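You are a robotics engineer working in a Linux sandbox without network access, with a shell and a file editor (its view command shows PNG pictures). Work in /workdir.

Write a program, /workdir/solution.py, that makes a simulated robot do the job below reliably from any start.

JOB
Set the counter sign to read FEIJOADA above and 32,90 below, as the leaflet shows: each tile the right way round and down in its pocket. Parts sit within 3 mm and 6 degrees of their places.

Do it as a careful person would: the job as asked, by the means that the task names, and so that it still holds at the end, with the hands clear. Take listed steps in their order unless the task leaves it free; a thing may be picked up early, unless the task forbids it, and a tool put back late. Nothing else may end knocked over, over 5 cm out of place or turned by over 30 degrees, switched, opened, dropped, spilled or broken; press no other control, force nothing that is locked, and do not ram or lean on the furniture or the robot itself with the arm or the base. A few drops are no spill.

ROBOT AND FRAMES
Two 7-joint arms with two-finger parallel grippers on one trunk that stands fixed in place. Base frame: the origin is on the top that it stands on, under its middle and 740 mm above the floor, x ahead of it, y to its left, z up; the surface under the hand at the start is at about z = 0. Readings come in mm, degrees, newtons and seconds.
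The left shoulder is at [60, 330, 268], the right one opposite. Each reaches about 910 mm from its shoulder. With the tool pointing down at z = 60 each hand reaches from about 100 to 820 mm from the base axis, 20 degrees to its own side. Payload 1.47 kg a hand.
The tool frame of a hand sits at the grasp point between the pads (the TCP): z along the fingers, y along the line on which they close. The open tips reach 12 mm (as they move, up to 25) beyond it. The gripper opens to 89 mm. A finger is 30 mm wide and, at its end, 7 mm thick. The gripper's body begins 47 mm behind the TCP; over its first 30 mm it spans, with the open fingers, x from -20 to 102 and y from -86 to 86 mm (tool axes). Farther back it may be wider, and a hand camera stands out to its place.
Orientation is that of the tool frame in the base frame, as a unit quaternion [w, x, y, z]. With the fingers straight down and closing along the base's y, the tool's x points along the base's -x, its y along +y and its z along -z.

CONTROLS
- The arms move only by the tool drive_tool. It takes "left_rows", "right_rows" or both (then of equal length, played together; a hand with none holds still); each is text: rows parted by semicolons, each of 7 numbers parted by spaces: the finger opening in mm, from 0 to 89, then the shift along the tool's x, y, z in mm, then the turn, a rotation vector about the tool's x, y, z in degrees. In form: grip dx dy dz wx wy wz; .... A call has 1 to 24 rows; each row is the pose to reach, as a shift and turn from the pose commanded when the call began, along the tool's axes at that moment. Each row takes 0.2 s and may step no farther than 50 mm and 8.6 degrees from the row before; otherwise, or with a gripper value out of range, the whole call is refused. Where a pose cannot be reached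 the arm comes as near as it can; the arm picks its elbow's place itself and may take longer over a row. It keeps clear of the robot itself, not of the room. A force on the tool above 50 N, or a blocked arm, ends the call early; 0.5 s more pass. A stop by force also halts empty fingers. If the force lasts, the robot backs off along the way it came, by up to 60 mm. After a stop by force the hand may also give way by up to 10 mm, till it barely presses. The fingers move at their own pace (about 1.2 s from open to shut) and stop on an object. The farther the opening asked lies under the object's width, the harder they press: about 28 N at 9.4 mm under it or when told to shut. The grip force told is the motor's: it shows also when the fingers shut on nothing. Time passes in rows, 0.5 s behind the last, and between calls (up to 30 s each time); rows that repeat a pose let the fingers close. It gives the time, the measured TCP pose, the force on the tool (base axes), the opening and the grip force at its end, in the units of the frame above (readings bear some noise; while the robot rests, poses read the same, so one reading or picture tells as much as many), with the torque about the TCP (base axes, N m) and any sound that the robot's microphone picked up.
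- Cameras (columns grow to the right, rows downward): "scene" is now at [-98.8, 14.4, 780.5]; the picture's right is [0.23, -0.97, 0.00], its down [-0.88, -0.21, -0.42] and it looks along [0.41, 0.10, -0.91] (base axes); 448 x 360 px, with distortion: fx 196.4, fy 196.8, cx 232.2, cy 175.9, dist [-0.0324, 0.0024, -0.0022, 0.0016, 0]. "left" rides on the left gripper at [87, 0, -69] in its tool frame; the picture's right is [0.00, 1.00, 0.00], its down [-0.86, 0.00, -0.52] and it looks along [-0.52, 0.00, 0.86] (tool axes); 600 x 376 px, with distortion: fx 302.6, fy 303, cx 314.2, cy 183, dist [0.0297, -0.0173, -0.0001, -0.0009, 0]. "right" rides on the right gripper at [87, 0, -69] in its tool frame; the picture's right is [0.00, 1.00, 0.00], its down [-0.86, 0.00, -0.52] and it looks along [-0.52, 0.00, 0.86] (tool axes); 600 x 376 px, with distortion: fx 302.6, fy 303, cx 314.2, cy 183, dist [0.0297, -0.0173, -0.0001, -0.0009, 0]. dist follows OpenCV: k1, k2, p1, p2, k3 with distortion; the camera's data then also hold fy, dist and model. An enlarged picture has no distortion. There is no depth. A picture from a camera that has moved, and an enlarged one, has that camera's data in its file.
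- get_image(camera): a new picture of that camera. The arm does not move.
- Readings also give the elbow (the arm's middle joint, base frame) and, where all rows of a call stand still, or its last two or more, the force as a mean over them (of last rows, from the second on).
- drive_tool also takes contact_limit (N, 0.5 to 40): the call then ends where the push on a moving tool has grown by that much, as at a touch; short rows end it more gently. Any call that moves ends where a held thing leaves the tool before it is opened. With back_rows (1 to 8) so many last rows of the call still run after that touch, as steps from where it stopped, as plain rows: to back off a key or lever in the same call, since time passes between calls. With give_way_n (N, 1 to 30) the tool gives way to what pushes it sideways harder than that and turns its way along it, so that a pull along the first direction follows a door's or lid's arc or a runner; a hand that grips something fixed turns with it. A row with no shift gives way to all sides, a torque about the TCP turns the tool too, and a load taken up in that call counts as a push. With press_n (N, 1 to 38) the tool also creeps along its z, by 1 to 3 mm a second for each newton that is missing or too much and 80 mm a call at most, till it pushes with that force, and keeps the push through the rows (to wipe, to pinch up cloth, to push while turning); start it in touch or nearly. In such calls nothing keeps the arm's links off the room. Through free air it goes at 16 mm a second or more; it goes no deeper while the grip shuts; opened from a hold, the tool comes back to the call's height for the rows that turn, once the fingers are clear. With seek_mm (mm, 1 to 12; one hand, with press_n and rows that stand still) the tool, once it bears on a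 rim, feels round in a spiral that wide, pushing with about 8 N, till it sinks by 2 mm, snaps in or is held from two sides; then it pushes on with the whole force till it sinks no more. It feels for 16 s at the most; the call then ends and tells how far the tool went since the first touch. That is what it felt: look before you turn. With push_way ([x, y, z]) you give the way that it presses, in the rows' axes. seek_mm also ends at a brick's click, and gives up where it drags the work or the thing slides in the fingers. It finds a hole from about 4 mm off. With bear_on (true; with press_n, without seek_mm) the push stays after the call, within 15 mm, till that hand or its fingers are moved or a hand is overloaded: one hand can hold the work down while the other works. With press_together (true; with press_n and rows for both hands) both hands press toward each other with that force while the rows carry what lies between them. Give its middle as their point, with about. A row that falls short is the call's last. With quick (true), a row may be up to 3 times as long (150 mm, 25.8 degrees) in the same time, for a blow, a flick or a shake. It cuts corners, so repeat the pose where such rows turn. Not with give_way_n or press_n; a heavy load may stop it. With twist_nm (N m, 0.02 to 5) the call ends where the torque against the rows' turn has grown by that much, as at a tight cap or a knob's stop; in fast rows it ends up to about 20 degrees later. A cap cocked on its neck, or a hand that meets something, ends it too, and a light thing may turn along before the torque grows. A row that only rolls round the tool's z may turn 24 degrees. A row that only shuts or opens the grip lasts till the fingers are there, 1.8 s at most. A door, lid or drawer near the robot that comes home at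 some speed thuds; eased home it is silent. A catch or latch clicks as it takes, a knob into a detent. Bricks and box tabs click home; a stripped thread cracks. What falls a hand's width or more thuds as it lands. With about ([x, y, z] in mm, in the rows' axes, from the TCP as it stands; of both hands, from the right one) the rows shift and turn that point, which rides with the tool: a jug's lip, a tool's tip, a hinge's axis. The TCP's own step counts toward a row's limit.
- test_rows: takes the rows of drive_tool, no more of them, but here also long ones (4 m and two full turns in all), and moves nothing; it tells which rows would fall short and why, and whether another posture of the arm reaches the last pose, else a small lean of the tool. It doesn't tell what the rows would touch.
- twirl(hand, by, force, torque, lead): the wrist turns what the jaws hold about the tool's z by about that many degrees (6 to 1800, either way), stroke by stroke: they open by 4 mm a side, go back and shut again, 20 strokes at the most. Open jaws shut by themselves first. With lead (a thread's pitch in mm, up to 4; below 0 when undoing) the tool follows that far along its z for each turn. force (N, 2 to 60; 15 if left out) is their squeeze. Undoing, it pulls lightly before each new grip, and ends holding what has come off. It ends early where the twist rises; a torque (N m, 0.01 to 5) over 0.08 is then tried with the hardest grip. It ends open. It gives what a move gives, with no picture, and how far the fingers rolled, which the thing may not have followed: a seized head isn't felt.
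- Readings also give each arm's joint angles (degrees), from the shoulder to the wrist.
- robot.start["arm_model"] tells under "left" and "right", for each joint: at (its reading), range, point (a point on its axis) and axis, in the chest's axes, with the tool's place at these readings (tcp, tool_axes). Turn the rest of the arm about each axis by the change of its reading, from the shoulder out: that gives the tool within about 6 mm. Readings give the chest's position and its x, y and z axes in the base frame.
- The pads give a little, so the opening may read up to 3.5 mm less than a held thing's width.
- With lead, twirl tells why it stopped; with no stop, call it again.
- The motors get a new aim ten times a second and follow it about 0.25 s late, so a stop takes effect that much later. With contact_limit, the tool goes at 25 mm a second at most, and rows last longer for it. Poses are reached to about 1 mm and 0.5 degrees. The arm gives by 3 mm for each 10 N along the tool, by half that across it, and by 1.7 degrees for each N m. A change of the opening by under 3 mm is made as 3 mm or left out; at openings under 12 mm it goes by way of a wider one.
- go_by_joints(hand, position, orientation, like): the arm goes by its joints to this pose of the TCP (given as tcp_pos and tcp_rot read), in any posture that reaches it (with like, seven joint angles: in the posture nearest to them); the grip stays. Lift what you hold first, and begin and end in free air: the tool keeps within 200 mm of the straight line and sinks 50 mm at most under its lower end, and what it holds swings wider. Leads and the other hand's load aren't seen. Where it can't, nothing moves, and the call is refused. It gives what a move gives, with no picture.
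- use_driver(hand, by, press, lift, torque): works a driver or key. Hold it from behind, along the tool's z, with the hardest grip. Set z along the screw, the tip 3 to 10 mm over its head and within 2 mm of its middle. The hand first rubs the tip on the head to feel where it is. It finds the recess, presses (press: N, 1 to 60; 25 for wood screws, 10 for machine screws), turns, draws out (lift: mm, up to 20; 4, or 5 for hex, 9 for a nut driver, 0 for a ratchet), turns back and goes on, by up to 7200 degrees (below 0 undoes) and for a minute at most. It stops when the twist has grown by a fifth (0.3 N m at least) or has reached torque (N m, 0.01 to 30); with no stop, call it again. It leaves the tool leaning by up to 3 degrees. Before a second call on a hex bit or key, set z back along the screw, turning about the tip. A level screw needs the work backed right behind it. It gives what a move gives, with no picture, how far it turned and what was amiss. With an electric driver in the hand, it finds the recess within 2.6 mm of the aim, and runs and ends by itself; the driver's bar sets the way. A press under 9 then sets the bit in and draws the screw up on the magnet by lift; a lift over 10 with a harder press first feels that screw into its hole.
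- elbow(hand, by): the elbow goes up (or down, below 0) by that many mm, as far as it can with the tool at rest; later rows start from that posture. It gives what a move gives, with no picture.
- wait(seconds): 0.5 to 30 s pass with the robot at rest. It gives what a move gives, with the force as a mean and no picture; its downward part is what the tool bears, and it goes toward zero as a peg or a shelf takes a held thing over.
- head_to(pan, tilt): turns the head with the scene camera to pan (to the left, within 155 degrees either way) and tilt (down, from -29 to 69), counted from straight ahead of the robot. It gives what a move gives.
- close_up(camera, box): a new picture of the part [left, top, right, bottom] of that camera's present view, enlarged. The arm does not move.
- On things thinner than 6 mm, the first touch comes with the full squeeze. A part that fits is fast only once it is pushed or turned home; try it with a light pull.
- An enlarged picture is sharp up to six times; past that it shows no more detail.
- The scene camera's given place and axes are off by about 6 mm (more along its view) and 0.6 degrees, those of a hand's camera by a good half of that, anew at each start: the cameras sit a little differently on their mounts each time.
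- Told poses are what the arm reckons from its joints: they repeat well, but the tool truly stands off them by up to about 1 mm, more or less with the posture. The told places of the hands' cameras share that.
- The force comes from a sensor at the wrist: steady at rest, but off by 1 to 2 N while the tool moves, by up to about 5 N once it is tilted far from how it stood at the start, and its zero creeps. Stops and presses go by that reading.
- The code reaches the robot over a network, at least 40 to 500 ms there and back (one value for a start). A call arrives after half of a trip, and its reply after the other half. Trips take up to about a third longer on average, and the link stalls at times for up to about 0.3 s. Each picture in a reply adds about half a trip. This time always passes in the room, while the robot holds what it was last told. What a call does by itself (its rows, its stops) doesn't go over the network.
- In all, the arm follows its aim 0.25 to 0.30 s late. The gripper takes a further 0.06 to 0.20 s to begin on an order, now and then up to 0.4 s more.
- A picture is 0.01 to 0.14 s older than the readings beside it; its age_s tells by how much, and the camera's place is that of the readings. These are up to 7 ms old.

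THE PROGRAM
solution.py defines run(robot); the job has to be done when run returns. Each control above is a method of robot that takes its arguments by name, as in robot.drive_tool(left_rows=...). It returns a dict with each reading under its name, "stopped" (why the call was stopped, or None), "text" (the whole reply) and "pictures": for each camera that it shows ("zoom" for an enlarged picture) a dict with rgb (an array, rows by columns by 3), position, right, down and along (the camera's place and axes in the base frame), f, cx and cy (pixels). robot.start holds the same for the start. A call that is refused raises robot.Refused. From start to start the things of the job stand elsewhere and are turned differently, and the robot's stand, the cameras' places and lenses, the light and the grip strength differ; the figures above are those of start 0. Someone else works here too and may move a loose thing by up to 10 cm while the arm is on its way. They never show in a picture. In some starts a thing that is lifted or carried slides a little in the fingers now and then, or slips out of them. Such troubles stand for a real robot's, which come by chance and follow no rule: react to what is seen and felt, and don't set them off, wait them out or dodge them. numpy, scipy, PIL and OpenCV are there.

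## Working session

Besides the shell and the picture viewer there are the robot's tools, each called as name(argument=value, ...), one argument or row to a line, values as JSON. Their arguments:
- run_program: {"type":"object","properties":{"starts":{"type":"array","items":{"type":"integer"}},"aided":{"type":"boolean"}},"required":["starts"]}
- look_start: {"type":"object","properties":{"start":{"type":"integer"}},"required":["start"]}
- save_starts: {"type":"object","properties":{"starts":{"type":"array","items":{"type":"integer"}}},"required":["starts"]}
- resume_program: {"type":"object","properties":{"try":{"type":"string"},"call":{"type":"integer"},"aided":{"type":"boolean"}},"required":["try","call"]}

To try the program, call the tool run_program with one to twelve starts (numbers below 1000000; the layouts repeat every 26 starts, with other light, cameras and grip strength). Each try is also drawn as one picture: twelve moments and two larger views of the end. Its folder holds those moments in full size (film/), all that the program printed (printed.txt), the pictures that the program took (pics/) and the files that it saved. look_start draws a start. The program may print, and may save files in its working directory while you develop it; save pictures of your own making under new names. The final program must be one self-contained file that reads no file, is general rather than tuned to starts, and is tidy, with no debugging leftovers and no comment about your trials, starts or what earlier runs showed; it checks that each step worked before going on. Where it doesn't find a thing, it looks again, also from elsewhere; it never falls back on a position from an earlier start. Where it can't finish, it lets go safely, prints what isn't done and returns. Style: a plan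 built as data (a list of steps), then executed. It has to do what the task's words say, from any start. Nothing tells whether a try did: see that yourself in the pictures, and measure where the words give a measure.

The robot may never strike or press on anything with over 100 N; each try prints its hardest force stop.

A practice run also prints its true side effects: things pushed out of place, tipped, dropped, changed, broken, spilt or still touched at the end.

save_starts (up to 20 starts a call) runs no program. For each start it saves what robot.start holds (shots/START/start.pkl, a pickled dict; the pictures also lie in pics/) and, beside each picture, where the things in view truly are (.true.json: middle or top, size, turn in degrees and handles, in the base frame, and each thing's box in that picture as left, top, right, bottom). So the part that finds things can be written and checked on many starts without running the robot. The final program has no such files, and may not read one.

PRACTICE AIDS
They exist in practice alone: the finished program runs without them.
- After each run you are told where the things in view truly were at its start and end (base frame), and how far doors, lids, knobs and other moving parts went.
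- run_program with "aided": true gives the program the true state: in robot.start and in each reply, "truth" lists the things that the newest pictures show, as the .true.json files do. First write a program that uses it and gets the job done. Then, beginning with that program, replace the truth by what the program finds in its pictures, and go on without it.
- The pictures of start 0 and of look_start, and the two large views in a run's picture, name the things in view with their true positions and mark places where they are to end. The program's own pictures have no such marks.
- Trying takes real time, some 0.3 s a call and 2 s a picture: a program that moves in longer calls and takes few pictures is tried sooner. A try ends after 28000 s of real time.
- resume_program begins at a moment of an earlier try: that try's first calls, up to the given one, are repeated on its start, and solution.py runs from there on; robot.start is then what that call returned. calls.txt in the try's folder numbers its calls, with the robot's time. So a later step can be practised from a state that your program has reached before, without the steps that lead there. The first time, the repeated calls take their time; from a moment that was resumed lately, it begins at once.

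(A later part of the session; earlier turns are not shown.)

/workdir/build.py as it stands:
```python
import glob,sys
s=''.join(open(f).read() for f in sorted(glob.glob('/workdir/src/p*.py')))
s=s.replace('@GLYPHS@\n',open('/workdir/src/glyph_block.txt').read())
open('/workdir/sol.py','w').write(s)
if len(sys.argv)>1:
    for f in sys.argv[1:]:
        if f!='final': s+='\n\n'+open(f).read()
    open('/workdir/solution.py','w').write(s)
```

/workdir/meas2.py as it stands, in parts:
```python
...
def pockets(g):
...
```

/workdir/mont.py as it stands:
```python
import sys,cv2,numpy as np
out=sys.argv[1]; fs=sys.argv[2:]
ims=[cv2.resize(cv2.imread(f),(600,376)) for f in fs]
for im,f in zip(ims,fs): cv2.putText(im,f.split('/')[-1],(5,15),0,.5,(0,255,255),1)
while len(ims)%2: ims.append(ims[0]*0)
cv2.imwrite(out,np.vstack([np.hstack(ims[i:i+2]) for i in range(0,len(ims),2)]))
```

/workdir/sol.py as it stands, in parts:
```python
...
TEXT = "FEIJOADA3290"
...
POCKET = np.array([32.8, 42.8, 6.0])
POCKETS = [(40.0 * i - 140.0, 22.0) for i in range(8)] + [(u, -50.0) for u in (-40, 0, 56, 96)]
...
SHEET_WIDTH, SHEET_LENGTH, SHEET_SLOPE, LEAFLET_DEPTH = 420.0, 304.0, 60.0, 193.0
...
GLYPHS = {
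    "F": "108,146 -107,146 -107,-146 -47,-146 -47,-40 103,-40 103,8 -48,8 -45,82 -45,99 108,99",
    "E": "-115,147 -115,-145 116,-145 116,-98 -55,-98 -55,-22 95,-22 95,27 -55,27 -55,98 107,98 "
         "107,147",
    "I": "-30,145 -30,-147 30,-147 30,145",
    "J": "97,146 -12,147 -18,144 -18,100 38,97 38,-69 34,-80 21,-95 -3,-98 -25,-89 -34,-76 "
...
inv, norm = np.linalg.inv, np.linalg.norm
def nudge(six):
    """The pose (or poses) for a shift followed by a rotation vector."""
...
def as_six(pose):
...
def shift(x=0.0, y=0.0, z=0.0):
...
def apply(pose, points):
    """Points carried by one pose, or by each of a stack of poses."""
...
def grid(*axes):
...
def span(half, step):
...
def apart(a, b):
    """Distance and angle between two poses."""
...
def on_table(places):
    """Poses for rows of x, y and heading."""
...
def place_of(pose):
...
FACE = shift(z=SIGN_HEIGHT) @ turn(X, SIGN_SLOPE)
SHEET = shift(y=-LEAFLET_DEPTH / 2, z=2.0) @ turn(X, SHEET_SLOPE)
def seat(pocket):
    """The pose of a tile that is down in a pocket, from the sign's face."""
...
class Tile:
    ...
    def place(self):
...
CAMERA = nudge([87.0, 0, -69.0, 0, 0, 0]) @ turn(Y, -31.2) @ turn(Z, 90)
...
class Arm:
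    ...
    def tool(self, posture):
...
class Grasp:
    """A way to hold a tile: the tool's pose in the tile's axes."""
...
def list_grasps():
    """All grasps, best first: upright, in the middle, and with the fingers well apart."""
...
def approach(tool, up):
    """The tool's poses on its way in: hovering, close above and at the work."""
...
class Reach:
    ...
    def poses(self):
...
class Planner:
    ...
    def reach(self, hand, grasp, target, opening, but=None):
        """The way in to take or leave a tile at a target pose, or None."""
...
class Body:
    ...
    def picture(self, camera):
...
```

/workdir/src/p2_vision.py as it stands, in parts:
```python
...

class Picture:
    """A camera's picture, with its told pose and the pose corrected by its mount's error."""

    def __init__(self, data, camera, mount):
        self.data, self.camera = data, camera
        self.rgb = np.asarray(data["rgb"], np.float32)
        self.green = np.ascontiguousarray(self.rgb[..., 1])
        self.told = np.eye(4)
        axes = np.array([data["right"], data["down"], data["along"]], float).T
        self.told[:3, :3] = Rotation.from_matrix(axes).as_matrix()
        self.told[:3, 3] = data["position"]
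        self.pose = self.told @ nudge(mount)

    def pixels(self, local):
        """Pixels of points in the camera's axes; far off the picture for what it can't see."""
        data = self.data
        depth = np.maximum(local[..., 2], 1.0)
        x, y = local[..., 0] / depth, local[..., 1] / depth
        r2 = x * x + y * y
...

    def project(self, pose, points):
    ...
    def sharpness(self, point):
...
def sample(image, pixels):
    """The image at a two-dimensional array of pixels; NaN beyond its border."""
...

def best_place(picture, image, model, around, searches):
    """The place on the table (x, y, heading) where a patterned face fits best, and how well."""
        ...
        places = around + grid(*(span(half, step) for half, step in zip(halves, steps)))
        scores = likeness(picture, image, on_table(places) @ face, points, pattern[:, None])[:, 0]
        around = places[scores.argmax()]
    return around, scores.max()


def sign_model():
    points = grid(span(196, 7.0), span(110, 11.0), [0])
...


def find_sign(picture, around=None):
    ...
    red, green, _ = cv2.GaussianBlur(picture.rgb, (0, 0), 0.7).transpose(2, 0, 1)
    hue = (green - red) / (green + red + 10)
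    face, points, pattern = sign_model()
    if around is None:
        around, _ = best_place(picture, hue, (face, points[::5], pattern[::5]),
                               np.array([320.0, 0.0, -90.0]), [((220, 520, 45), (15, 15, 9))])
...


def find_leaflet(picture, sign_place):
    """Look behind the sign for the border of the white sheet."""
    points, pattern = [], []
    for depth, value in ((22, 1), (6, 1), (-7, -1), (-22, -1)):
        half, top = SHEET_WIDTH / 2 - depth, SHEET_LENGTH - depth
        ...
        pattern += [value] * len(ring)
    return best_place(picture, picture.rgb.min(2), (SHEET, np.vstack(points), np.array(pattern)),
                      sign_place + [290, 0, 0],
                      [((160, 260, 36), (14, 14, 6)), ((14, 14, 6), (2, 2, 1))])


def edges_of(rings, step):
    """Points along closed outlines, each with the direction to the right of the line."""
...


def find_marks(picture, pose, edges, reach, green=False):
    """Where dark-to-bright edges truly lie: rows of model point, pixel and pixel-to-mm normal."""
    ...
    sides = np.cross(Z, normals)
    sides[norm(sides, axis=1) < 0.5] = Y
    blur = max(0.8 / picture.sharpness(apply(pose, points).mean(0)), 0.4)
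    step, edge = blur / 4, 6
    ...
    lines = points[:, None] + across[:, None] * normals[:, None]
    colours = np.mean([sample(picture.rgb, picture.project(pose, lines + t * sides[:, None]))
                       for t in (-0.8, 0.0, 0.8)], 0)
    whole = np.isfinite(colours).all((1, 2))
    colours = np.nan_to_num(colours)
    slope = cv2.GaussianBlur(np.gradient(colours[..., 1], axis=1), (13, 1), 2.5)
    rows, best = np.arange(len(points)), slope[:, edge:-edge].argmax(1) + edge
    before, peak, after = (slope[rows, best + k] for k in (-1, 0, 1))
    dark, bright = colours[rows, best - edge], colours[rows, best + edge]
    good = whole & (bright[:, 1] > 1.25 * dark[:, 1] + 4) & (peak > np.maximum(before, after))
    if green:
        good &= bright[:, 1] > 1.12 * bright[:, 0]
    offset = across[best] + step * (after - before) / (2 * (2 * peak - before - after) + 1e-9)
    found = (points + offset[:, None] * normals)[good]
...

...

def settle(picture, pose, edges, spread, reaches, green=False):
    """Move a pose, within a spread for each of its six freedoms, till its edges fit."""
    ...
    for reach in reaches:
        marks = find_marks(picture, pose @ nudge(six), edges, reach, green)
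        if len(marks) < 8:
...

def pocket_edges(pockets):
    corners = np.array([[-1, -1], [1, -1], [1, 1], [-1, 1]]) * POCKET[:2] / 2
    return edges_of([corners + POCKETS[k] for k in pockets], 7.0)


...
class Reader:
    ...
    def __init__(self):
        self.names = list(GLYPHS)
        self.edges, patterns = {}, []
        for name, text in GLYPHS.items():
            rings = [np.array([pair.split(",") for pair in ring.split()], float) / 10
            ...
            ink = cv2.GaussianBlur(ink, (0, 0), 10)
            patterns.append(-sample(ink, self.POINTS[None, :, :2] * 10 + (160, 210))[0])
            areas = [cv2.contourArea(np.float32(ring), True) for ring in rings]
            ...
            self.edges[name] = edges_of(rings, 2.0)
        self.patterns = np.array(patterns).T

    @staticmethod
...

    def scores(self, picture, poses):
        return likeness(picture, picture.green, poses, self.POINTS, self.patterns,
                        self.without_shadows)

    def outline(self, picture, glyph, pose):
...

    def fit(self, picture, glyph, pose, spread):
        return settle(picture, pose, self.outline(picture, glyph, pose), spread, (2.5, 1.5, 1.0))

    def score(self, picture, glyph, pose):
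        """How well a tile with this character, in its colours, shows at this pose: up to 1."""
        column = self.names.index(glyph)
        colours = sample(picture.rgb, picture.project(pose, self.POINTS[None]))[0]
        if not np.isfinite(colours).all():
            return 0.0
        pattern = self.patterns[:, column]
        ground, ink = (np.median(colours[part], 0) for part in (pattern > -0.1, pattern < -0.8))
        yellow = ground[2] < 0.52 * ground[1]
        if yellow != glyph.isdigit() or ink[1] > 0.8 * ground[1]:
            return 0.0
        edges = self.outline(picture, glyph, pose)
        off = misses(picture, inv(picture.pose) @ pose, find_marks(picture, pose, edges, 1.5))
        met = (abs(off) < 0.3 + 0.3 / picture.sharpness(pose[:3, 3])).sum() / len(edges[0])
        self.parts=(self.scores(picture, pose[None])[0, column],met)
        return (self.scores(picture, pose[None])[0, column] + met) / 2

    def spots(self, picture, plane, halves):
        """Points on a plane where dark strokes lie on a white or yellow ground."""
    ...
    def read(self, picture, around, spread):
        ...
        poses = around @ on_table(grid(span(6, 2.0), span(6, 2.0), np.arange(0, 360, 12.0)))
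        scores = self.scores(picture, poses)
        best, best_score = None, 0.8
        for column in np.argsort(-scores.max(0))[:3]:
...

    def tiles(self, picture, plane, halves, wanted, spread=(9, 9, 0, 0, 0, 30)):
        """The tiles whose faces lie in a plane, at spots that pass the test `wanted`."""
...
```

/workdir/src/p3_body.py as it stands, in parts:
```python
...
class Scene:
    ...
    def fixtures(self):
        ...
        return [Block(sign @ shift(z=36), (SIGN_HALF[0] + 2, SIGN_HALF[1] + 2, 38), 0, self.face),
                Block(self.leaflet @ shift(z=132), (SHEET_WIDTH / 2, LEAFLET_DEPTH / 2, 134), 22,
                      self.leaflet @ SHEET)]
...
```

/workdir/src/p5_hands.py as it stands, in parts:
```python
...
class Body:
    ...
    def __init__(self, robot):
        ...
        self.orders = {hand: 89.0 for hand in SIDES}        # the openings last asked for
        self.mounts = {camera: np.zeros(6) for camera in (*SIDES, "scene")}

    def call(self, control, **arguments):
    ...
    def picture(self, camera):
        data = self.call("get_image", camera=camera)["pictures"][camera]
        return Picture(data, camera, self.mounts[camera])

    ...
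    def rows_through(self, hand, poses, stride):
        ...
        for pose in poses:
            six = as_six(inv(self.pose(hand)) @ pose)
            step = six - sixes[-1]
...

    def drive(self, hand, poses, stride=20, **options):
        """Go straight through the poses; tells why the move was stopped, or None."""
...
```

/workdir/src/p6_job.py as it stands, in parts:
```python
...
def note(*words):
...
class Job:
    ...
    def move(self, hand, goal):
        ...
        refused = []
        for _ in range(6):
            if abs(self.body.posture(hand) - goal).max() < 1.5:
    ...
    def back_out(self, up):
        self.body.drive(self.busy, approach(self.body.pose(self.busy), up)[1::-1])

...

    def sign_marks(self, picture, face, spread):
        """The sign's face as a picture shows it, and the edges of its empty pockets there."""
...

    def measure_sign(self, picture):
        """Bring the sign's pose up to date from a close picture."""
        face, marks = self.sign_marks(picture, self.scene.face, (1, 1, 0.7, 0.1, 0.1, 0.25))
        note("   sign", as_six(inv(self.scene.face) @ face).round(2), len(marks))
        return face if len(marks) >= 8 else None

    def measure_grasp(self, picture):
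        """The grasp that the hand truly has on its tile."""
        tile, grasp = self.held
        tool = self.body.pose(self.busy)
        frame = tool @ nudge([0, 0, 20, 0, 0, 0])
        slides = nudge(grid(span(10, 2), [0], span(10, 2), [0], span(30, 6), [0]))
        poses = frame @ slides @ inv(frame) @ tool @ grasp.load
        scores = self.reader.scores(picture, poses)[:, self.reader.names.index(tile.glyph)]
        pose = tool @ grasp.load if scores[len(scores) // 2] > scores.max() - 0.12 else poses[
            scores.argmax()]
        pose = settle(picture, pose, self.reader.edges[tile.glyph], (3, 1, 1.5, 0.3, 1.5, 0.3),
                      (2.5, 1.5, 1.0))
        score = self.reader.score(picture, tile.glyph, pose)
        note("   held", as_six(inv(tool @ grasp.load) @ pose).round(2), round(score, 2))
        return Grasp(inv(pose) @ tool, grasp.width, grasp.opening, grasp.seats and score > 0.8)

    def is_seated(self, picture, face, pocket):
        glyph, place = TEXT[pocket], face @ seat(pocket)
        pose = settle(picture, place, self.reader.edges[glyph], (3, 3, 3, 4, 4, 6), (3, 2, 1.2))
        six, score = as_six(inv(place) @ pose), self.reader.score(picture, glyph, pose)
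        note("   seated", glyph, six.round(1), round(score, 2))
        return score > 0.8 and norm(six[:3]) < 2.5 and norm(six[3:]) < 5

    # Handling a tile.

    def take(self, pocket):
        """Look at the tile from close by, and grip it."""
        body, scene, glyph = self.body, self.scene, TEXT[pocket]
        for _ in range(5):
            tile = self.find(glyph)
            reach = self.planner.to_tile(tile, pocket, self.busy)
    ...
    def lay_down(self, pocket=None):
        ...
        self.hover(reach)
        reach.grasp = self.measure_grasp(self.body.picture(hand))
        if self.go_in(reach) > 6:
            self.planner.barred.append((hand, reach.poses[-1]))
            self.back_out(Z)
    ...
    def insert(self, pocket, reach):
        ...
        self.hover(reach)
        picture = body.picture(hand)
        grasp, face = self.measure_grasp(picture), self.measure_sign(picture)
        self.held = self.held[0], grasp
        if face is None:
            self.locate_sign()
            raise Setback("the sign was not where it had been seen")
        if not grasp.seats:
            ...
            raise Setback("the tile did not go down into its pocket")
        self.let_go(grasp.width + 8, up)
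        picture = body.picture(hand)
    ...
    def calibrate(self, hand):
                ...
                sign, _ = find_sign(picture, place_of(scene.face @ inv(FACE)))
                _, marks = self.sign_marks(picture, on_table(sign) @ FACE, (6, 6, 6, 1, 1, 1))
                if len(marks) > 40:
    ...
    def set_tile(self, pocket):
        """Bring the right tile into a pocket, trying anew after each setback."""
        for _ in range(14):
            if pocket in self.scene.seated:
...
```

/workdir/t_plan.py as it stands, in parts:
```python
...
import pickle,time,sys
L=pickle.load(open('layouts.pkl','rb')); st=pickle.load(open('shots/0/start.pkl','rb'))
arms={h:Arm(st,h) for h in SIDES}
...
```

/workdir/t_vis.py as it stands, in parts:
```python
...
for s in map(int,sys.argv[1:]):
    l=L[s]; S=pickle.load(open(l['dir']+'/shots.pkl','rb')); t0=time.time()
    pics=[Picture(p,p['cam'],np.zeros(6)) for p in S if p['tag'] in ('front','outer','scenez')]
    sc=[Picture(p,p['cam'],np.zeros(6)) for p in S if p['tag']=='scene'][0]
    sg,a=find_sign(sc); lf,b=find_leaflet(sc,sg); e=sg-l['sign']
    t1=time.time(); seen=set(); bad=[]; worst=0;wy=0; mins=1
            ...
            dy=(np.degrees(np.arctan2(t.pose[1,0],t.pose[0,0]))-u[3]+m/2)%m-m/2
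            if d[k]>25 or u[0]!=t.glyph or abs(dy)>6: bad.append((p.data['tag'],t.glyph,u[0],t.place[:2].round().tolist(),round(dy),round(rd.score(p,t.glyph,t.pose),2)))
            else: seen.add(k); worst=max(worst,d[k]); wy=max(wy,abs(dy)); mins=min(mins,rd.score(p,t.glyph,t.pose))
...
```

View /workdir/view/a.png

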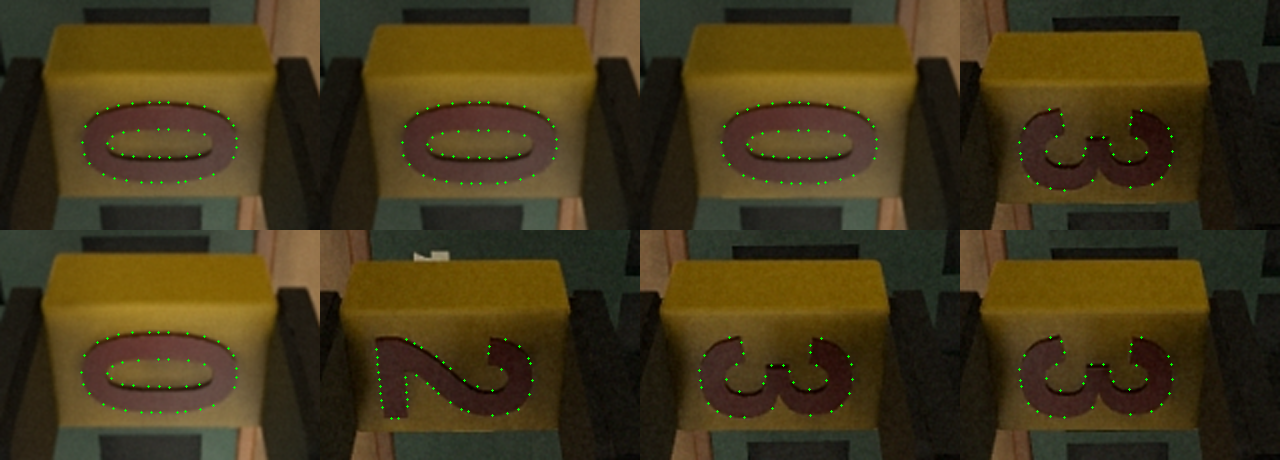

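```bash
cd /workdir; python3 - <<'EOF'
s=open('src/p2_vision.py').read()
# picture with colour channels
a=s.index("class Picture:"); b=s.index("    def pixels(")
s=s[:a]+'''class Picture:
    """A camera's picture, with its told pose and the pose corrected by its mount's error."""

    def __init__(self, data, camera, mount):
        self.data, self.camera = data, camera
        self.rgb = np.asarray(data["rgb"], np.float32)
        red, green, blue = self.rgb.transpose(2, 0, 1)
        self.green, self.yellow = green.copy(), np.maximum(green - 0.8 * blue, 0)
        self.told = shift(*data["position"])
        axes = np.array([data["right"], data["down"], data["along"]], float).T
        self.told[:3, :3] = Rotation.from_matrix(axes).as_matrix()
        self.pose = self.told @ nudge(mount)

    def showing(self, glyph):
        """The image in which a character stands out best from its tile."""
        return self.yellow if glyph.isdigit() else self.green

'''+s[b:]
a=s.index("def best_place("); b=s.index("def sign_model(")
s=s[:a]+'''def best_place(views, model, around, searches):
    """The place on the table (x, y, heading) where a patterned face fits best, and how well."""
    face, points, pattern = model
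    for halves, steps in searches:
        places = around + grid(*(span(half, step) for half, step in zip(halves, steps)))
        scores = np.mean([likeness(picture, image, on_table(places) @ face, points,
                                   pattern[:, None])[:, 0] for picture, image in views], 0)
        around = places[scores.argmax()]
    return around, scores.max()


'''+s[b:]
a=s.index("    hue = (green - red)"); b=s.index("def edges_of(")
s=s[:a]+'''    views = [(picture, (green - red) / (green + red + 10))]
    face, points, pattern = sign_model()
    if around is None:
        around, _ = best_place(views, (face, points[::5], pattern[::5]),
                               np.array([320.0, 0.0, -90.0]), [((220, 520, 45), (15, 15, 9))])
    return best_place(views, (face, points, pattern), around,
                      [((40, 64, 9), (5, 4, 3)), ((4, 4, 2), (1, 1, 0.5))])


def find_leaflet(pictures, around, searches):
    """Look for the border of the white sheet."""
    points, pattern = [], []
    for depth, value in ((20, 1), (4, 1), (-4, -1), (-20, -1)):
        half, top = SHEET_WIDTH / 2 - depth, SHEET_LENGTH - depth
        ring = np.vstack([grid(np.linspace(-half, half, 20), [depth, top], [0]),
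                          grid([-half, half], np.linspace(depth, top, 14), [0])])
        points.append(ring)
        pattern += [value] * len(ring)
    return best_place([(picture, picture.rgb.min(2)) for picture in pictures],
                      (SHEET, np.vstack(points), np.array(pattern)), around, searches)


'''+s[b:]
s=s.replace("def find_marks(picture, pose, edges, reach, green=False):","def find_marks(picture, image, pose, edges, reach):")
s=s.replace('''    colours = np.mean([sample(picture.rgb, picture.project(pose, lines + t * sides[:, None]))
                       for t in (-0.8, 0.0, 0.8)], 0)
    whole = np.isfinite(colours).all((1, 2))
    colours = np.nan_to_num(colours)
    slope = cv2.GaussianBlur(np.gradient(colours[..., 1], axis=1), (13, 1), 2.5)
''','''    values = np.mean([sample(image, picture.project(pose, lines + t * sides[:, None]))
                      for t in (-0.8, 0.0, 0.8)], 0)
    whole, values = np.isfinite(values).all(1), np.nan_to_num(values)
    slope = cv2.GaussianBlur(np.gradient(values, axis=1), (13, 1), 2.5)
''')
s=s.replace('''    dark, bright = colours[rows, best - edge], colours[rows, best + edge]
    good = whole & (bright[:, 1] > 1.25 * dark[:, 1] + 4) & (peak > np.maximum(before, after))
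    if green:
        good &= bright[:, 1] > 1.12 * bright[:, 0]
''','''    dark, bright = values[rows, best - edge], values[rows, best + edge]
    good = whole & (bright > 1.25 * dark + 4) & (peak > np.maximum(before, after))
''')
s=s.replace("    sides[norm(sides, axis=1) < 0.5] = Y\n","")
s=s.replace("def settle(picture, pose, edges, spread, reaches, green=False):","def settle(picture, image, pose, edges, spread, reaches):")
s=s.replace("find_marks(picture, pose @ nudge(six), edges, reach, green)","find_marks(picture, image, pose @ nudge(six), edges, reach)")
s=s.replace('''def pocket_edges(pockets):
    corners = np.array([[-1, -1], [1, -1], [1, 1], [-1, 1]]) * POCKET[:2] / 2
    return edges_of([corners + POCKETS[k] for k in pockets], 7.0)
''','''def fit_sign(picture, face, pockets, spread):
    """The sign's face as a picture shows it, and the marks on the rims of some empty pockets."""
    corners = np.array([[-1, -1], [1, -1], [1, 1], [-1, 1]]) * POCKET[:2] / 2
    edges = edges_of([corners + POCKETS[k] for k in pockets], 7.0)
    red, green, _ = cv2.blur(picture.rgb, (3, 3)).transpose(2, 0, 1)
    painted = cv2.erode(np.uint8(green > 1.12 * red), np.ones((2, 2)))
    image = np.where(cv2.dilate(painted, np.ones((17, 17))), picture.green, np.nan)
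    face = settle(picture, image, face, edges, spread, (4, 2.5, 1.5))
    marks = find_marks(picture, image, face, edges, 1.5)
    return face, marks[abs(misses(picture, inv(picture.pose) @ face, marks)) < 0.8]
''')
s=s.replace('''    def scores(self, picture, poses):
        return likeness(picture, picture.green, poses, self.POINTS, self.patterns,
                        self.without_shadows)
''','''    def scores(self, picture, glyphs, poses):
        """The likeness of each pose (a row) to each character (a column), all of one colour."""
        patterns = np.array([self.patterns[glyph] for glyph in glyphs]).T
        return likeness(picture, picture.showing(glyphs[0]), poses, self.POINTS, patterns,
                        self.without_shadows)
''')
s=s.replace('''        self.names = list(GLYPHS)
        self.edges, patterns = {}, []
''','''        self.edges, self.patterns = {}, {}
''').replace("patterns.append(-sample(ink, self.POINTS[None, :, :2] * 10 + (160, 210))[0])","self.patterns[name] = -sample(ink, self.POINTS[None, :, :2] * 10 + (160, 210))[0]").replace("        self.patterns = np.array(patterns).T\n","")
a=s.index("    def fit(self"); b=s.index("    def spots(")
s=s[:a]+'''    def fit(self, picture, glyph, pose, spread):
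        return settle(picture, picture.showing(glyph), pose, self.outline(picture, glyph, pose),
                      spread, (2.5, 1.5, 1.0))

    def score(self, picture, glyph, pose):
        """How well a tile with this character, in its colours, shows at this pose: up to 1."""
        colours = sample(picture.rgb, picture.project(pose, self.POINTS[None]))[0]
        if not np.isfinite(colours).all():
            return 0.0
        pattern = self.patterns[glyph]
        ground, ink = (np.median(colours[part], 0) for part in (pattern > -0.1, pattern < -0.8))
        if (ground[2] < 0.55 * ground[1]) != glyph.isdigit() or ink[1] > 1.25 * ink[0] + 6:
            return 0.0
        edges = self.outline(picture, glyph, pose)
        marks = find_marks(picture, picture.showing(glyph), pose, edges, 1.5)
        off = misses(picture, inv(picture.pose) @ pose, marks)
        met = (abs(off) < 0.3 + 0.3 / picture.sharpness(pose[:3, 3])).sum() / len(edges[0])
        return (self.scores(picture, glyph, pose[None])[0, 0] + met) / 2

'''+s[b:]
a=s.index("        scores = self.scores(picture, poses)\n"); b=s.index("    def tiles(")
s=s[:a]+'''        colours = sample(picture.rgb, picture.project(around, self.POINTS[None] / 2))[0]
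        _, green, blue = np.nan_to_num(colours).mean(0)
        glyphs = [glyph for glyph in GLYPHS if glyph.isdigit() == (blue < 0.62 * green)]
        scores = self.scores(picture, glyphs, poses)
        best, best_score = None, 0.8
        for column in np.argsort(-scores.max(0))[:3]:
            if scores[:, column].max() > max(0.55, scores.max() - 0.15):
                glyph = glyphs[column]
                pose = self.fit(picture, glyph, poses[scores[:, column].argmax()], spread)
                score = self.score(picture, glyph, pose)
                if score > best_score:
                    best, best_score = Tile(glyph, pose, picture.sharpness(pose[:3, 3])), score
        return best

'''+s[b:]
open('src/p2_vision.py','w').write(s)
s=open('t_vis.py').read().replace("find_leaflet(sc,sg)","find_leaflet([sc],sg+[290,0,0],[((160, 260, 36), (14, 14, 6)), ((14, 14, 6), (2, 2, 1))])").replace("round(rd.score(p,t.glyph,t.pose),2)","round(float(rd.score(p,t.glyph,t.pose)),2)")
open('t_vis.py','w').write(s)
EOF
python3 build.py; cat > t_held.py <<'EOF'
from sol import *
import json,glob,sys
from PIL import Image
np.set_printoptions(precision=2,suppress=True,linewidth=160)
M={'left':np.array([0.67,3.84,1.4,-0.26,-0.24,-0.04]),'right':np.array([3.83,3.83,.75,.09,.31,.02])}
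def load(f,M=M):
    d=json.load(open(f[:-3]+'json')); d['rgb']=np.array(Image.open(f).convert('RGB')); h=f.split('_')[-1][:-4]
    return Picture(d,h,M.get(h,np.zeros(6)))
def files(r): return sorted(glob.glob(f'runs/{r}/pics/*t.png'),key=lambda f:int(f.split('/')[-1].split('_')[0]))[2:]
if __name__=='__main__':
    rd=Reader(); G=[g for g in list_grasps() if g.seats and g.cost==0]; res={}
    F=files('011_start16')
    for f in F[6::2]:
        p=load(f); tool=p.told@inv(CAMERA)
        for names in ('FEIJOAD','3290'):
            sc=rd.scores(p,names,np.array([tool@g.load for g in G])); i,j=np.unravel_index(sc.argmax(),sc.shape)
            if sc.max()>.5:
                g=names[j]; pose=tool@G[i].load; q=rd.fit(p,g,pose,(3,1,3,.3,10,.3)); s=as_six(inv(pose)@q)*[1-2*i,1,1,1,1-2*i,1]
                if rd.score(p,g,q)>0: res.setdefault(g,[]).append(np.r_[s[[0,2,4]],rd.score(p,g,q)])
    for g,r in res.items(): r=np.array(r); print(' ',g,len(r),'x z pitch score',np.median(r,0),r.std(0),r[:,3].min().round(2))
    P=[load(f) for f in F[:6]]
    for ps in (P[:3],P[3:]):
        print([find_leaflet([p],np.array([605,30,-92.]),[((24,24,6),(3,3,1.5))]) for p in ps], find_leaflet(ps,np.array([605,30,-92.]),[((24,24,6),(3,3,1.5))]))
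        for p in ps:
            f,m=fit_sign(p,on_table([306,50,-90])@FACE,range(12),(6,6,6,1,1,1)); print(as_six(inv(on_table([306,50,-90])@FACE)@f),len(m))
EOF
python3 t_held.py; python3 t_vis.py 3 4 6 7 10 11 | cut -c1-250; python3 mont.py view/a.png runs/011_start16/pics/0{15,17,20}_right.png runs/011_start16/pics/010_scene.png
```

```text
  F 6 x z pitch score [ 0.65 -0.74 -0.07  0.94] [0.17 0.26 0.19 0.02] 0.9
  E 5 x z pitch score [ 1.27 -0.52 -0.01  0.93] [0.37 0.38 0.11 0.01] 0.92
  I 7 x z pitch score [ 0.42 -1.06  0.19  0.94] [0.42 0.22 0.97 0.01] 0.94
  J 8 x z pitch score [ 0.07 -1.07  0.36  0.96] [0.86 0.46 1.38 0.17] 0.45
  A 14 x z pitch score [-0.24 -0.8   0.86  0.92] [0.43 0.32 0.12 0.02] 0.89
  3 7 x z pitch score [-0.97 -1.83  0.23  0.98] [0.4  0.41 0.14 0.01] 0.95
  2 4 x z pitch score [-0.93 -1.91 -0.29  0.97] [0.51 0.41 0.39 0.01] 0.96
  9 7 x z pitch score [-0.05 -1.13  0.57  0.96] [1.47 0.88 5.04 0.  ] 0.96
  0 7 x z pitch score [ 0.21 -0.99  0.55  0.97] [0.29 0.29 0.19 0.  ] 0.97
[(array([602.,  51., -95.]), np.float64(0.31253694022739137)), (array([599.,  12., -95.]), np.float64(0.37648048413647656)), (array([596. ,   6. , -96.5]), np.float64(0.35847093815557607))] (array([599.,  12., -95.]), np.float64(0.3325448974897672))
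[ 0.37  0.25  0.04 -0.02  0.03  0.18] 234
[ 0.27  0.22 -0.14  0.12  0.03  0.14] 240
[ 0.41  0.3  -0.11  0.02  0.01  0.21] 233
[(array([599.,  27., -95.]), np.float64(0.288463546633914)), (array([599.,  39., -95.]), np.float64(0.35462029489854485)), (array([596.,   6., -95.]), np.float64(0.38170599844083425))] (array([596.,   6., -95.]), np.float64(0.3327167412303533))
[-0.05 -0.78  0.38  0.12 -0.02  0.05] 233
[-0.08 -0.93  0.21  0.23 -0.    0.06] 240
[ 0.04 -0.91  0.17  0.12 -0.13  0.06] 233
3 sign [-9.  -7.  -0.5] 0.93 leaf [ 2. -4.  0.] 0.86 miss [('D', 528.0, -252.0), ('P', 250.0, 560.0)] bad [('front', 'I', 'J', [267.0, 179.0], 17, 0.82)] 12mm 4.4deg 0.81 t 0.6 3.3
4 sign [ 2.   2.  -0.5] 0.95 leaf [ 5. -2. -0.] 0.82 miss [('I', 564.0, 317.0)] bad [('front', 'I', '3', [250.0, 124.0], -24, 0.82), ('outer', 'O', 'D', [351.0, -470.0], -2, 0.85)] 7mm 5.7deg 0.80 t 0.4 3.4
6 sign [-2.  6.  0.] 0.94 leaf [ 2. -2.  0.] 0.87 miss [] bad [('front', 'I', 'J', [266.0, 99.0], -49, 0.85), ('outer', 'O', 'O', [268.0, -226.0], -7, 0.93)] 11mm 4.9deg 0.82 t 0.5 4.1
7 sign [-5.  -1.   0.5] 0.92 leaf [2. 2. 0.] 0.87 miss [] bad [('outer', 'I', '9', [263.0, 163.0], -35, 0.81)] 8mm 3.2deg 0.82 t 0.5 4.2
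10 sign [4.  5.  0.5] 0.95 leaf [ 5.  1. -0.] 0.8 miss [('2', 315.0, -136.0)] bad [('front', 'I', 'O', [324.0, 99.0], -66, 0.83), ('front', 'I', 'O', [324.0, 143.0], -65, 0.83)] 6mm 4.2deg 0.88 t 0.5 3.5
11 sign [ 1.   5.  -0.5] 0.94 leaf [ 3.  0. -0.] 0.85 miss [('2', 352.0, -123.0)] bad [('front', 'I', 'E', [317.0, 138.0], -73, 0.86)] 11mm 3.1deg 0.89 t 0.5 4.2
```

View /workdir/view/a.png

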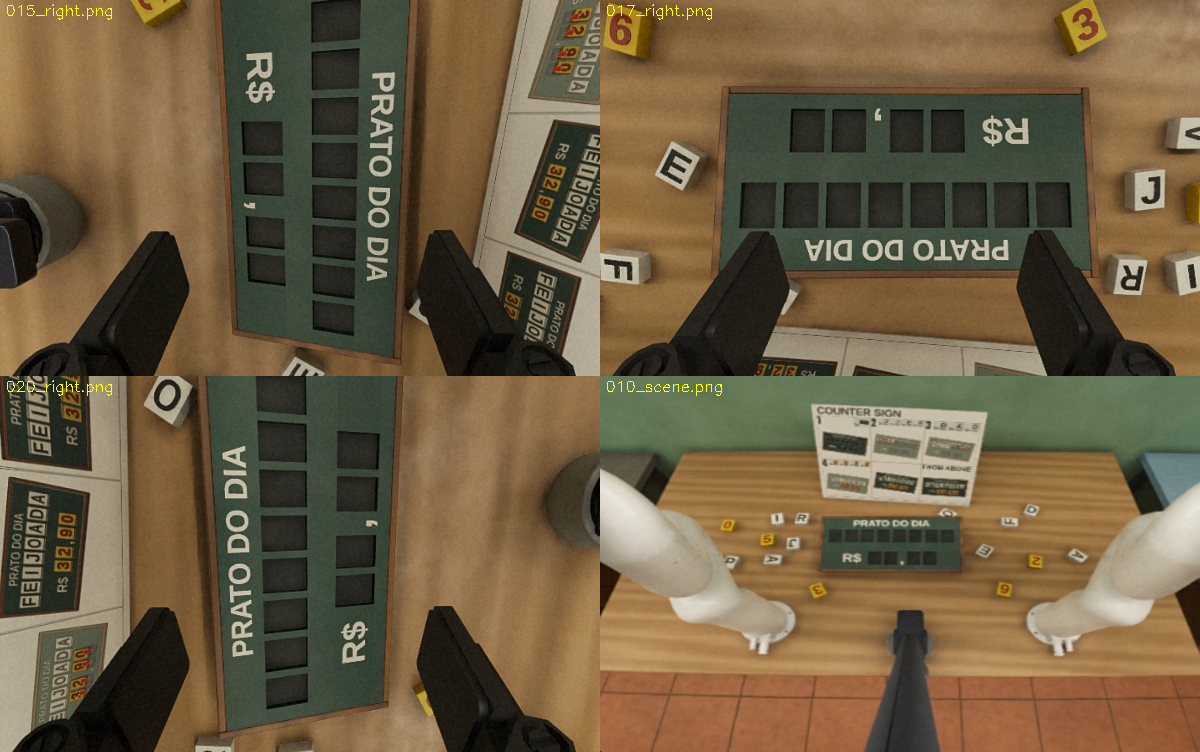

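```bash
cd /workdir; python3 - <<'EOF'
from sol import *
import pickle
L=pickle.load(open('layouts.pkl','rb')); rd=Reader(); ims=[]
for s in (3,4,6,10,11):
    S=pickle.load(open(L[s]['dir']+'/shots.pkl','rb'))
    for p in [Picture(p,p['cam'],np.zeros(6)) for p in S if p['tag']=='front']:
        for t in rd.tiles(p,shift(320,0,18),(440,900),lambda s:True):
            if t.glyph=='I':
                pts=grid(span(40,.5),span(40,.5),[0]).reshape(161,161,3); im=np.nan_to_num(sample(p.rgb,p.project(t.pose,pts)))
                c=sample(p.rgb,p.project(t.pose,rd.POINTS[None]))[0]; pt=rd.patterns['I']
                print(s,t.place.round(),round(rd.score(p,'I',t.pose),2),np.median(c[pt>-.1],0).round(),np.median(c[pt<-.8],0).round(),np.median(p.green))
                ims.append(im[...,::-1])
while len(ims)%6: ims.append(ims[0]*0)
cv2.imwrite('view/a.png',np.vstack([np.hstack(ims[i:i+6]) for i in range(0,len(ims),6)]))
EOF
```

```text
3 [267. 179.  18.] 0.82 [58. 66. 60.] [17. 23. 19.] 120.0
4 [250. 124.  18.] 0.82 [75. 93. 81.] [26. 30. 27.] 134.0
6 [266.  99.  18.] 0.85 [48. 51. 46.] [11. 16. 12.] 109.0
6 [513. 326.  18.] 0.87 [159. 172. 171.] [67. 75. 75.] 99.0
10 [324.  99.  18.] 0.83 [59. 67. 58.] [26. 30. 26.] 124.0
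10 [324. 143.  18.] 0.83 [60. 68. 60.] [26. 31. 27.] 124.0
10 [496. 517.  18.] 1.0 [215. 213. 199.] [70. 69. 61.] 126.0
11 [317. 138.  18.] 0.86 [68. 72. 66.] [13. 20. 15.] 142.0
11 [573. 483.  18.] 0.99 [223. 211. 194.] [89. 81. 71.] 135.0[ WARN:0@11.061] global loadsave.cpp:1063 imwrite_ Unsupported depth image for selected encoder is fallbacked to CV_8U.
```

View /workdir/view/a.png

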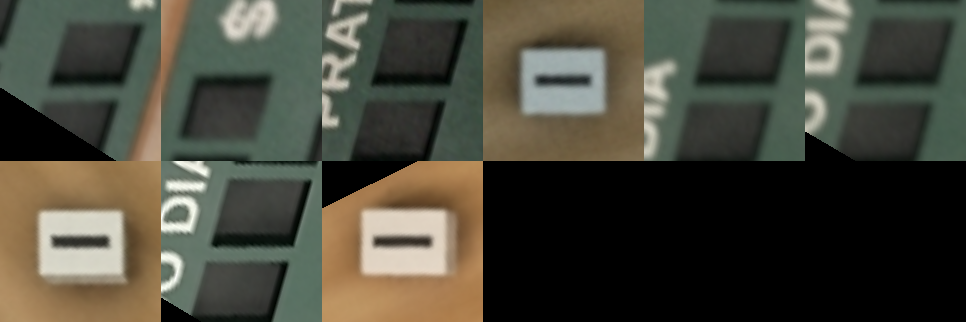

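```bash
cd /workdir; python3 - <<'EOF'
s=open('src/p2_vision.py').read()
s=s.replace('''        pattern = self.patterns[glyph]
        ground, ink = (np.median(colours[part], 0) for part in (pattern > -0.1, pattern < -0.8))
        if (ground[2] < 0.55 * ground[1]) != glyph.isdigit() or ink[1] > 1.25 * ink[0] + 6:
            return 0.0
''','''        red, green, blue = colours[self.patterns[glyph] > -0.1].T
        yellow, painted = np.median(blue) < 0.55 * np.median(green), green > 1.2 * red + 5
        if yellow != glyph.isdigit() or painted.mean() > 0.12:
            return 0.0
''')
s=s.replace('''def find_leaflet(pictures, around, searches):
    """Look for the border of the white sheet."""''','''def find_leaflet(picture, sign_place):
    """Look behind the sign for the border of the white sheet."""''')
s=s.replace('''    return best_place([(picture, picture.rgb.min(2)) for picture in pictures],
                      (SHEET, np.vstack(points), np.array(pattern)), around, searches)
''','''    return best_place(picture, picture.rgb.min(2), (SHEET, np.vstack(points), np.array(pattern)),
                      sign_place + [290, 0, 0],
                      [((160, 260, 36), (14, 14, 6)), ((14, 14, 6), (2, 2, 1))])
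''').replace("((20, 1), (4, 1), (-4, -1), (-20, -1))","((22, 1), (6, 1), (-7, -1), (-22, -1))")
s=s.replace("def best_place(views, model","def best_place(picture, image, model").replace('''        scores = np.mean([likeness(picture, image, on_table(places) @ face, points,
                                   pattern[:, None])[:, 0] for picture, image in views], 0)
''','''        scores = likeness(picture, image, on_table(places) @ face, points, pattern[:, None])[:, 0]
''').replace("    views = [(picture, (green - red) / (green + red + 10))]\n","    hue = (green - red) / (green + red + 10)\n").replace("best_place(views, ","best_place(picture, hue, ")
open('src/p2_vision.py','w').write(s)
s=open('t_vis.py').read().replace("find_leaflet([sc],sg+[290,0,0],[((160, 260, 36), (14, 14, 6)), ((14, 14, 6), (2, 2, 1))])","find_leaflet(sc,sg)")
open('t_vis.py','w').write(s)

s=open('src/p3_body.py').read()
s=s.replace("LEAFLET_DEPTH / 2, 134), 22,","LEAFLET_DEPTH / 2, 134), 12,")
open('src/p3_body.py','w').write(s)

s=open('src/p5_hands.py').read()
s=s.replace('''        self.mounts = {camera: np.zeros(6) for camera in (*SIDES, "scene")}
''','''        self.aims = {hand: self.pose(hand) for hand in SIDES}       # the poses last asked for
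        self.lenses = {hand: apply(inv(self.pose(hand)),
                                   np.array(robot.start["pictures"][hand]["position"]))
                       for hand in SIDES}
        self.mounts = {camera: np.zeros(6) for camera in (*SIDES, "scene")}
''')
s=s.replace('''        data = self.call("get_image", camera=camera)["pictures"][camera]
''','''        """A picture taken at rest; a hand's camera is placed by that hand's reading."""
        self.call("wait", seconds=0.5)
        data = dict(self.call("get_image", camera=camera)["pictures"][camera])
        if camera in SIDES:
            data["position"] = apply(self.pose(camera), self.lenses[camera])
''')
s=s.replace("as_six(inv(self.pose(hand)) @ pose)","as_six(inv(self.aims[hand]) @ pose)")
a=s.index("    def drive(self")
s=s[:a]+'''    def moved(self, hand, aim, reply):
        """Note where a hand was sent; tells why its move was stopped, or None."""
        arrived = not reply["stopped"] and np.less(apart(aim, self.pose(hand)), (2, 1.5)).all()
        self.aims[hand] = aim if arrived else self.pose(hand)
        return reply["stopped"]

    def drive(self, hand, poses, stride=20, **options):
        """Go straight through the poses."""
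        rows = self.rows_through(hand, poses, stride)
        return self.moved(hand, poses[-1], self.call("drive_tool", **rows, **options))

    def swing(self, hand, posture, pose):
        """Go by the joints to a posture."""
        turned = np.roll(Rotation.from_matrix(pose[:3, :3]).as_quat(), 1)
        return self.moved(hand, pose, self.call(
            "go_by_joints", hand=hand, position=pose[:3, 3].tolist(), orientation=turned.tolist(),
            like=posture.tolist()))

    def feel(self, hand, way):
        """Press lightly along a direction, and feel round for a hole."""
        push_way = (way @ self.aims[hand][:3, :3]).round(4).tolist()
        reply = self.call("drive_tool", **self.rows(hand, np.zeros((4, 6))), press_n=8, seek_mm=3,
                          push_way=push_way)
        self.aims[hand] = self.pose(hand)
        return reply["stopped"]

    def grip(self, hand, opening):
        if opening != self.orders[hand]:
            self.orders[hand] = opening
            self.call("drive_tool", **self.rows(hand, np.zeros((1, 6))))


'''
open('src/p5_hands.py','w').write(s)

s=open('src/p6_job.py').read()
a=s.index("    def sign_marks("); b=s.index("    # Handling a tile.")
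s=s[:a]+'''    def measure_sign(self, picture):
        """Bring the sign's pose up to date from a close picture; tells whether it was there."""
        scene = self.scene
        face, marks = fit_sign(picture, scene.face, set(range(len(POCKETS))) - scene.seated,
                               (1.5, 1.5, 0.4, 0.05, 0.05, 0.4))
        note("   sign", as_six(inv(scene.face) @ face).round(2), len(marks))
        if len(marks) >= 8:
            scene.face = on_table(place_of(face @ inv(FACE))) @ FACE
        return face if len(marks) >= 8 else None

    def measure_grasp(self, picture):
        """Find how the tile truly lies in the fingers; tells whether it shows there."""
        tile, grasp = self.held
        tool = self.body.pose(self.busy)
        pads, pose = tool @ shift(z=20), tool @ grasp.load
        slides = nudge(grid(span(10, 2), [0], span(10, 2), [0], span(30, 6), [0]))
        poses = pads @ slides @ inv(pads) @ pose
        scores = self.reader.scores(picture, tile.glyph, poses)[:, 0]
        fits = [self.reader.fit(picture, tile.glyph, guess, (2, 0.5, 1.5, 0.2, spread, 0.2))
                for guess, spread in ((pose, 0.7), (poses[scores.argmax()], 6))]
        scores = [self.reader.score(picture, tile.glyph, fit) for fit in fits]
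        fit = fits[int(scores[1] > scores[0] + 0.02)]
        note("   held", tile.glyph, as_six(inv(pose) @ fit).round(2), np.round(scores, 2),
             as_six(inv(pose) @ fits[1]).round(2), round(grasp.pose[0, 0], 2))
        if max(scores) > 0.75:
            self.held = tile, Grasp(inv(fit) @ tool, grasp.width, grasp.opening, grasp.seats)
        return max(scores) > 0.75

    def is_seated(self, picture, face, pocket):
        glyph, place = TEXT[pocket], face @ seat(pocket)
        pose = self.reader.fit(picture, glyph, place, (3, 3, 2, 3, 3, 6))
        six, score = as_six(inv(place) @ pose), self.reader.score(picture, glyph, pose)
        note("   seated", glyph, six.round(1), round(score, 2))
        return score > 0.75 and norm(six[:2]) < 3 and six[2] < 2.5 and norm(six[3:]) < 5

'''+s[b:]
s=s.replace('''        reach.grasp = self.measure_grasp(self.body.picture(hand))
''','''        self.measure_grasp(self.body.picture(hand))
        reach.grasp = self.held[1]
''')
a=s.index("        picture = body.picture(hand)\n        grasp, face"); b=s.index("        self.let_go(grasp.width + 8, up)")
s=s[:a]+'''        picture, within = body.picture(hand), inv(self.scene.face) @ reach.target
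        if not self.measure_grasp(picture):
            self.held[1].seats = False
            raise Setback("the tile does not lie well in the fingers")
        grasp, face = self.held[1], self.measure_sign(picture)
        if face is None:
            self.locate_sign()
            raise Setback("the sign was not where it had been seen")
        up, tool = face[:3, 2], face @ within @ grasp.pose

        def height():
            self.check_hold()
            return (body.pose(hand)[:3, 3] - tool[:3, 3]) @ up

        stopped = body.drive(hand, [shift(*(30 * up)) @ tool], contact_limit=6) or body.drive(
            hand, [shift(*(-0.5 * up)) @ tool], stride=4, contact_limit=5)
        note("   down", stopped and stopped[:20], ((body.pose(hand)[:3, 3] - tool[:3, 3]) @ face[:3, :3]).round(1), body.reading[hand + "_wrist_force"])
        if 2.5 < height() < POCKET[2] + 3:
            stopped = body.feel(hand, -up)
            note("   seek", stopped, ((body.pose(hand)[:3, 3] - tool[:3, 3]) @ face[:3, :3]).round(1), body.reading["clock"])
        if height() > 2.5:
            self.back_out(up)
            raise Setback("the tile did not go down into its pocket")
'''+s[b:]
s=s.replace('''        picture = body.picture(hand)
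        if self.is_seated(picture, face, pocket):
            self.scene.seated.add(pocket)
        else:
''','''        picture = body.picture(hand)
        self.scene.seated.add(pocket)
        after = self.measure_sign(picture)
        if not self.is_seated(picture, face if after is None else after, pocket):
            self.scene.seated.remove(pocket)
''')
s=s.replace("_, marks = self.sign_marks(picture, on_table(sign) @ FACE, (6, 6, 6, 1, 1, 1))","_, marks = fit_sign(picture, on_table(sign) @ FACE, range(len(POCKETS)),\n                                    (6, 6, 6, 1, 1, 1))")
s=s.replace("self.body.drive(self.busy, approach(self.body.pose(self.busy), up)[1::-1])","self.body.drive(self.busy, approach(self.body.aims[self.busy], up)[1::-1])")
s=s.replace("for _ in range(14):","for _ in range(6):")
open('src/p6_job.py','w').write(s)
EOF
python3 build.py final; python3 t_vis.py 3 4 6 7 10 11 | cut -c1-250
```

```text
3 sign [-9.  -7.  -0.5] 0.93 leaf [ 2.  0. -0.] 0.86 miss [('D', 528.0, -252.0), ('P', 250.0, 560.0)] bad [('front', 'I', 'J', [267.0, 179.0], 17, 0.82)] 12mm 4.4deg 0.81 t 0.5 3.5
4 sign [ 2.   2.  -0.5] 0.95 leaf [ 5. -2. -2.] 0.85 miss [('I', 564.0, 317.0)] bad [('outer', 'O', 'D', [351.0, -470.0], -2, 0.85)] 7mm 5.7deg 0.80 t 0.5 3.5
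6 sign [-2.  6.  0.] 0.94 leaf [ 2.  4. -1.] 0.87 miss [] bad [('front', 'I', 'J', [266.0, 99.0], -49, 0.85), ('outer', 'O', 'O', [268.0, -226.0], -7, 0.93)] 11mm 4.9deg 0.82 t 0.5 3.9
7 sign [-5.  -1.   0.5] 0.92 leaf [ 2.  6. -0.] 0.88 miss [] bad [('outer', 'I', '9', [263.0, 163.0], -35, 0.81)] 8mm 3.2deg 0.82 t 0.5 4.1
10 sign [4.  5.  0.5] 0.95 leaf [ 7.  3. -2.] 0.85 miss [('2', 315.0, -136.0)] bad [('front', 'I', 'O', [324.0, 99.0], -66, 0.83), ('front', 'I', 'O', [324.0, 143.0], -65, 0.83)] 6mm 4.2deg 0.88 t 0.6 3.7
11 sign [ 1.   5.  -0.5] 0.94 leaf [ 3.  2. -2.] 0.86 miss [('2', 352.0, -123.0)] bad [('front', 'I', 'E', [317.0, 138.0], -73, 0.86)] 11mm 3.1deg 0.89 t 0.5 4.1
```

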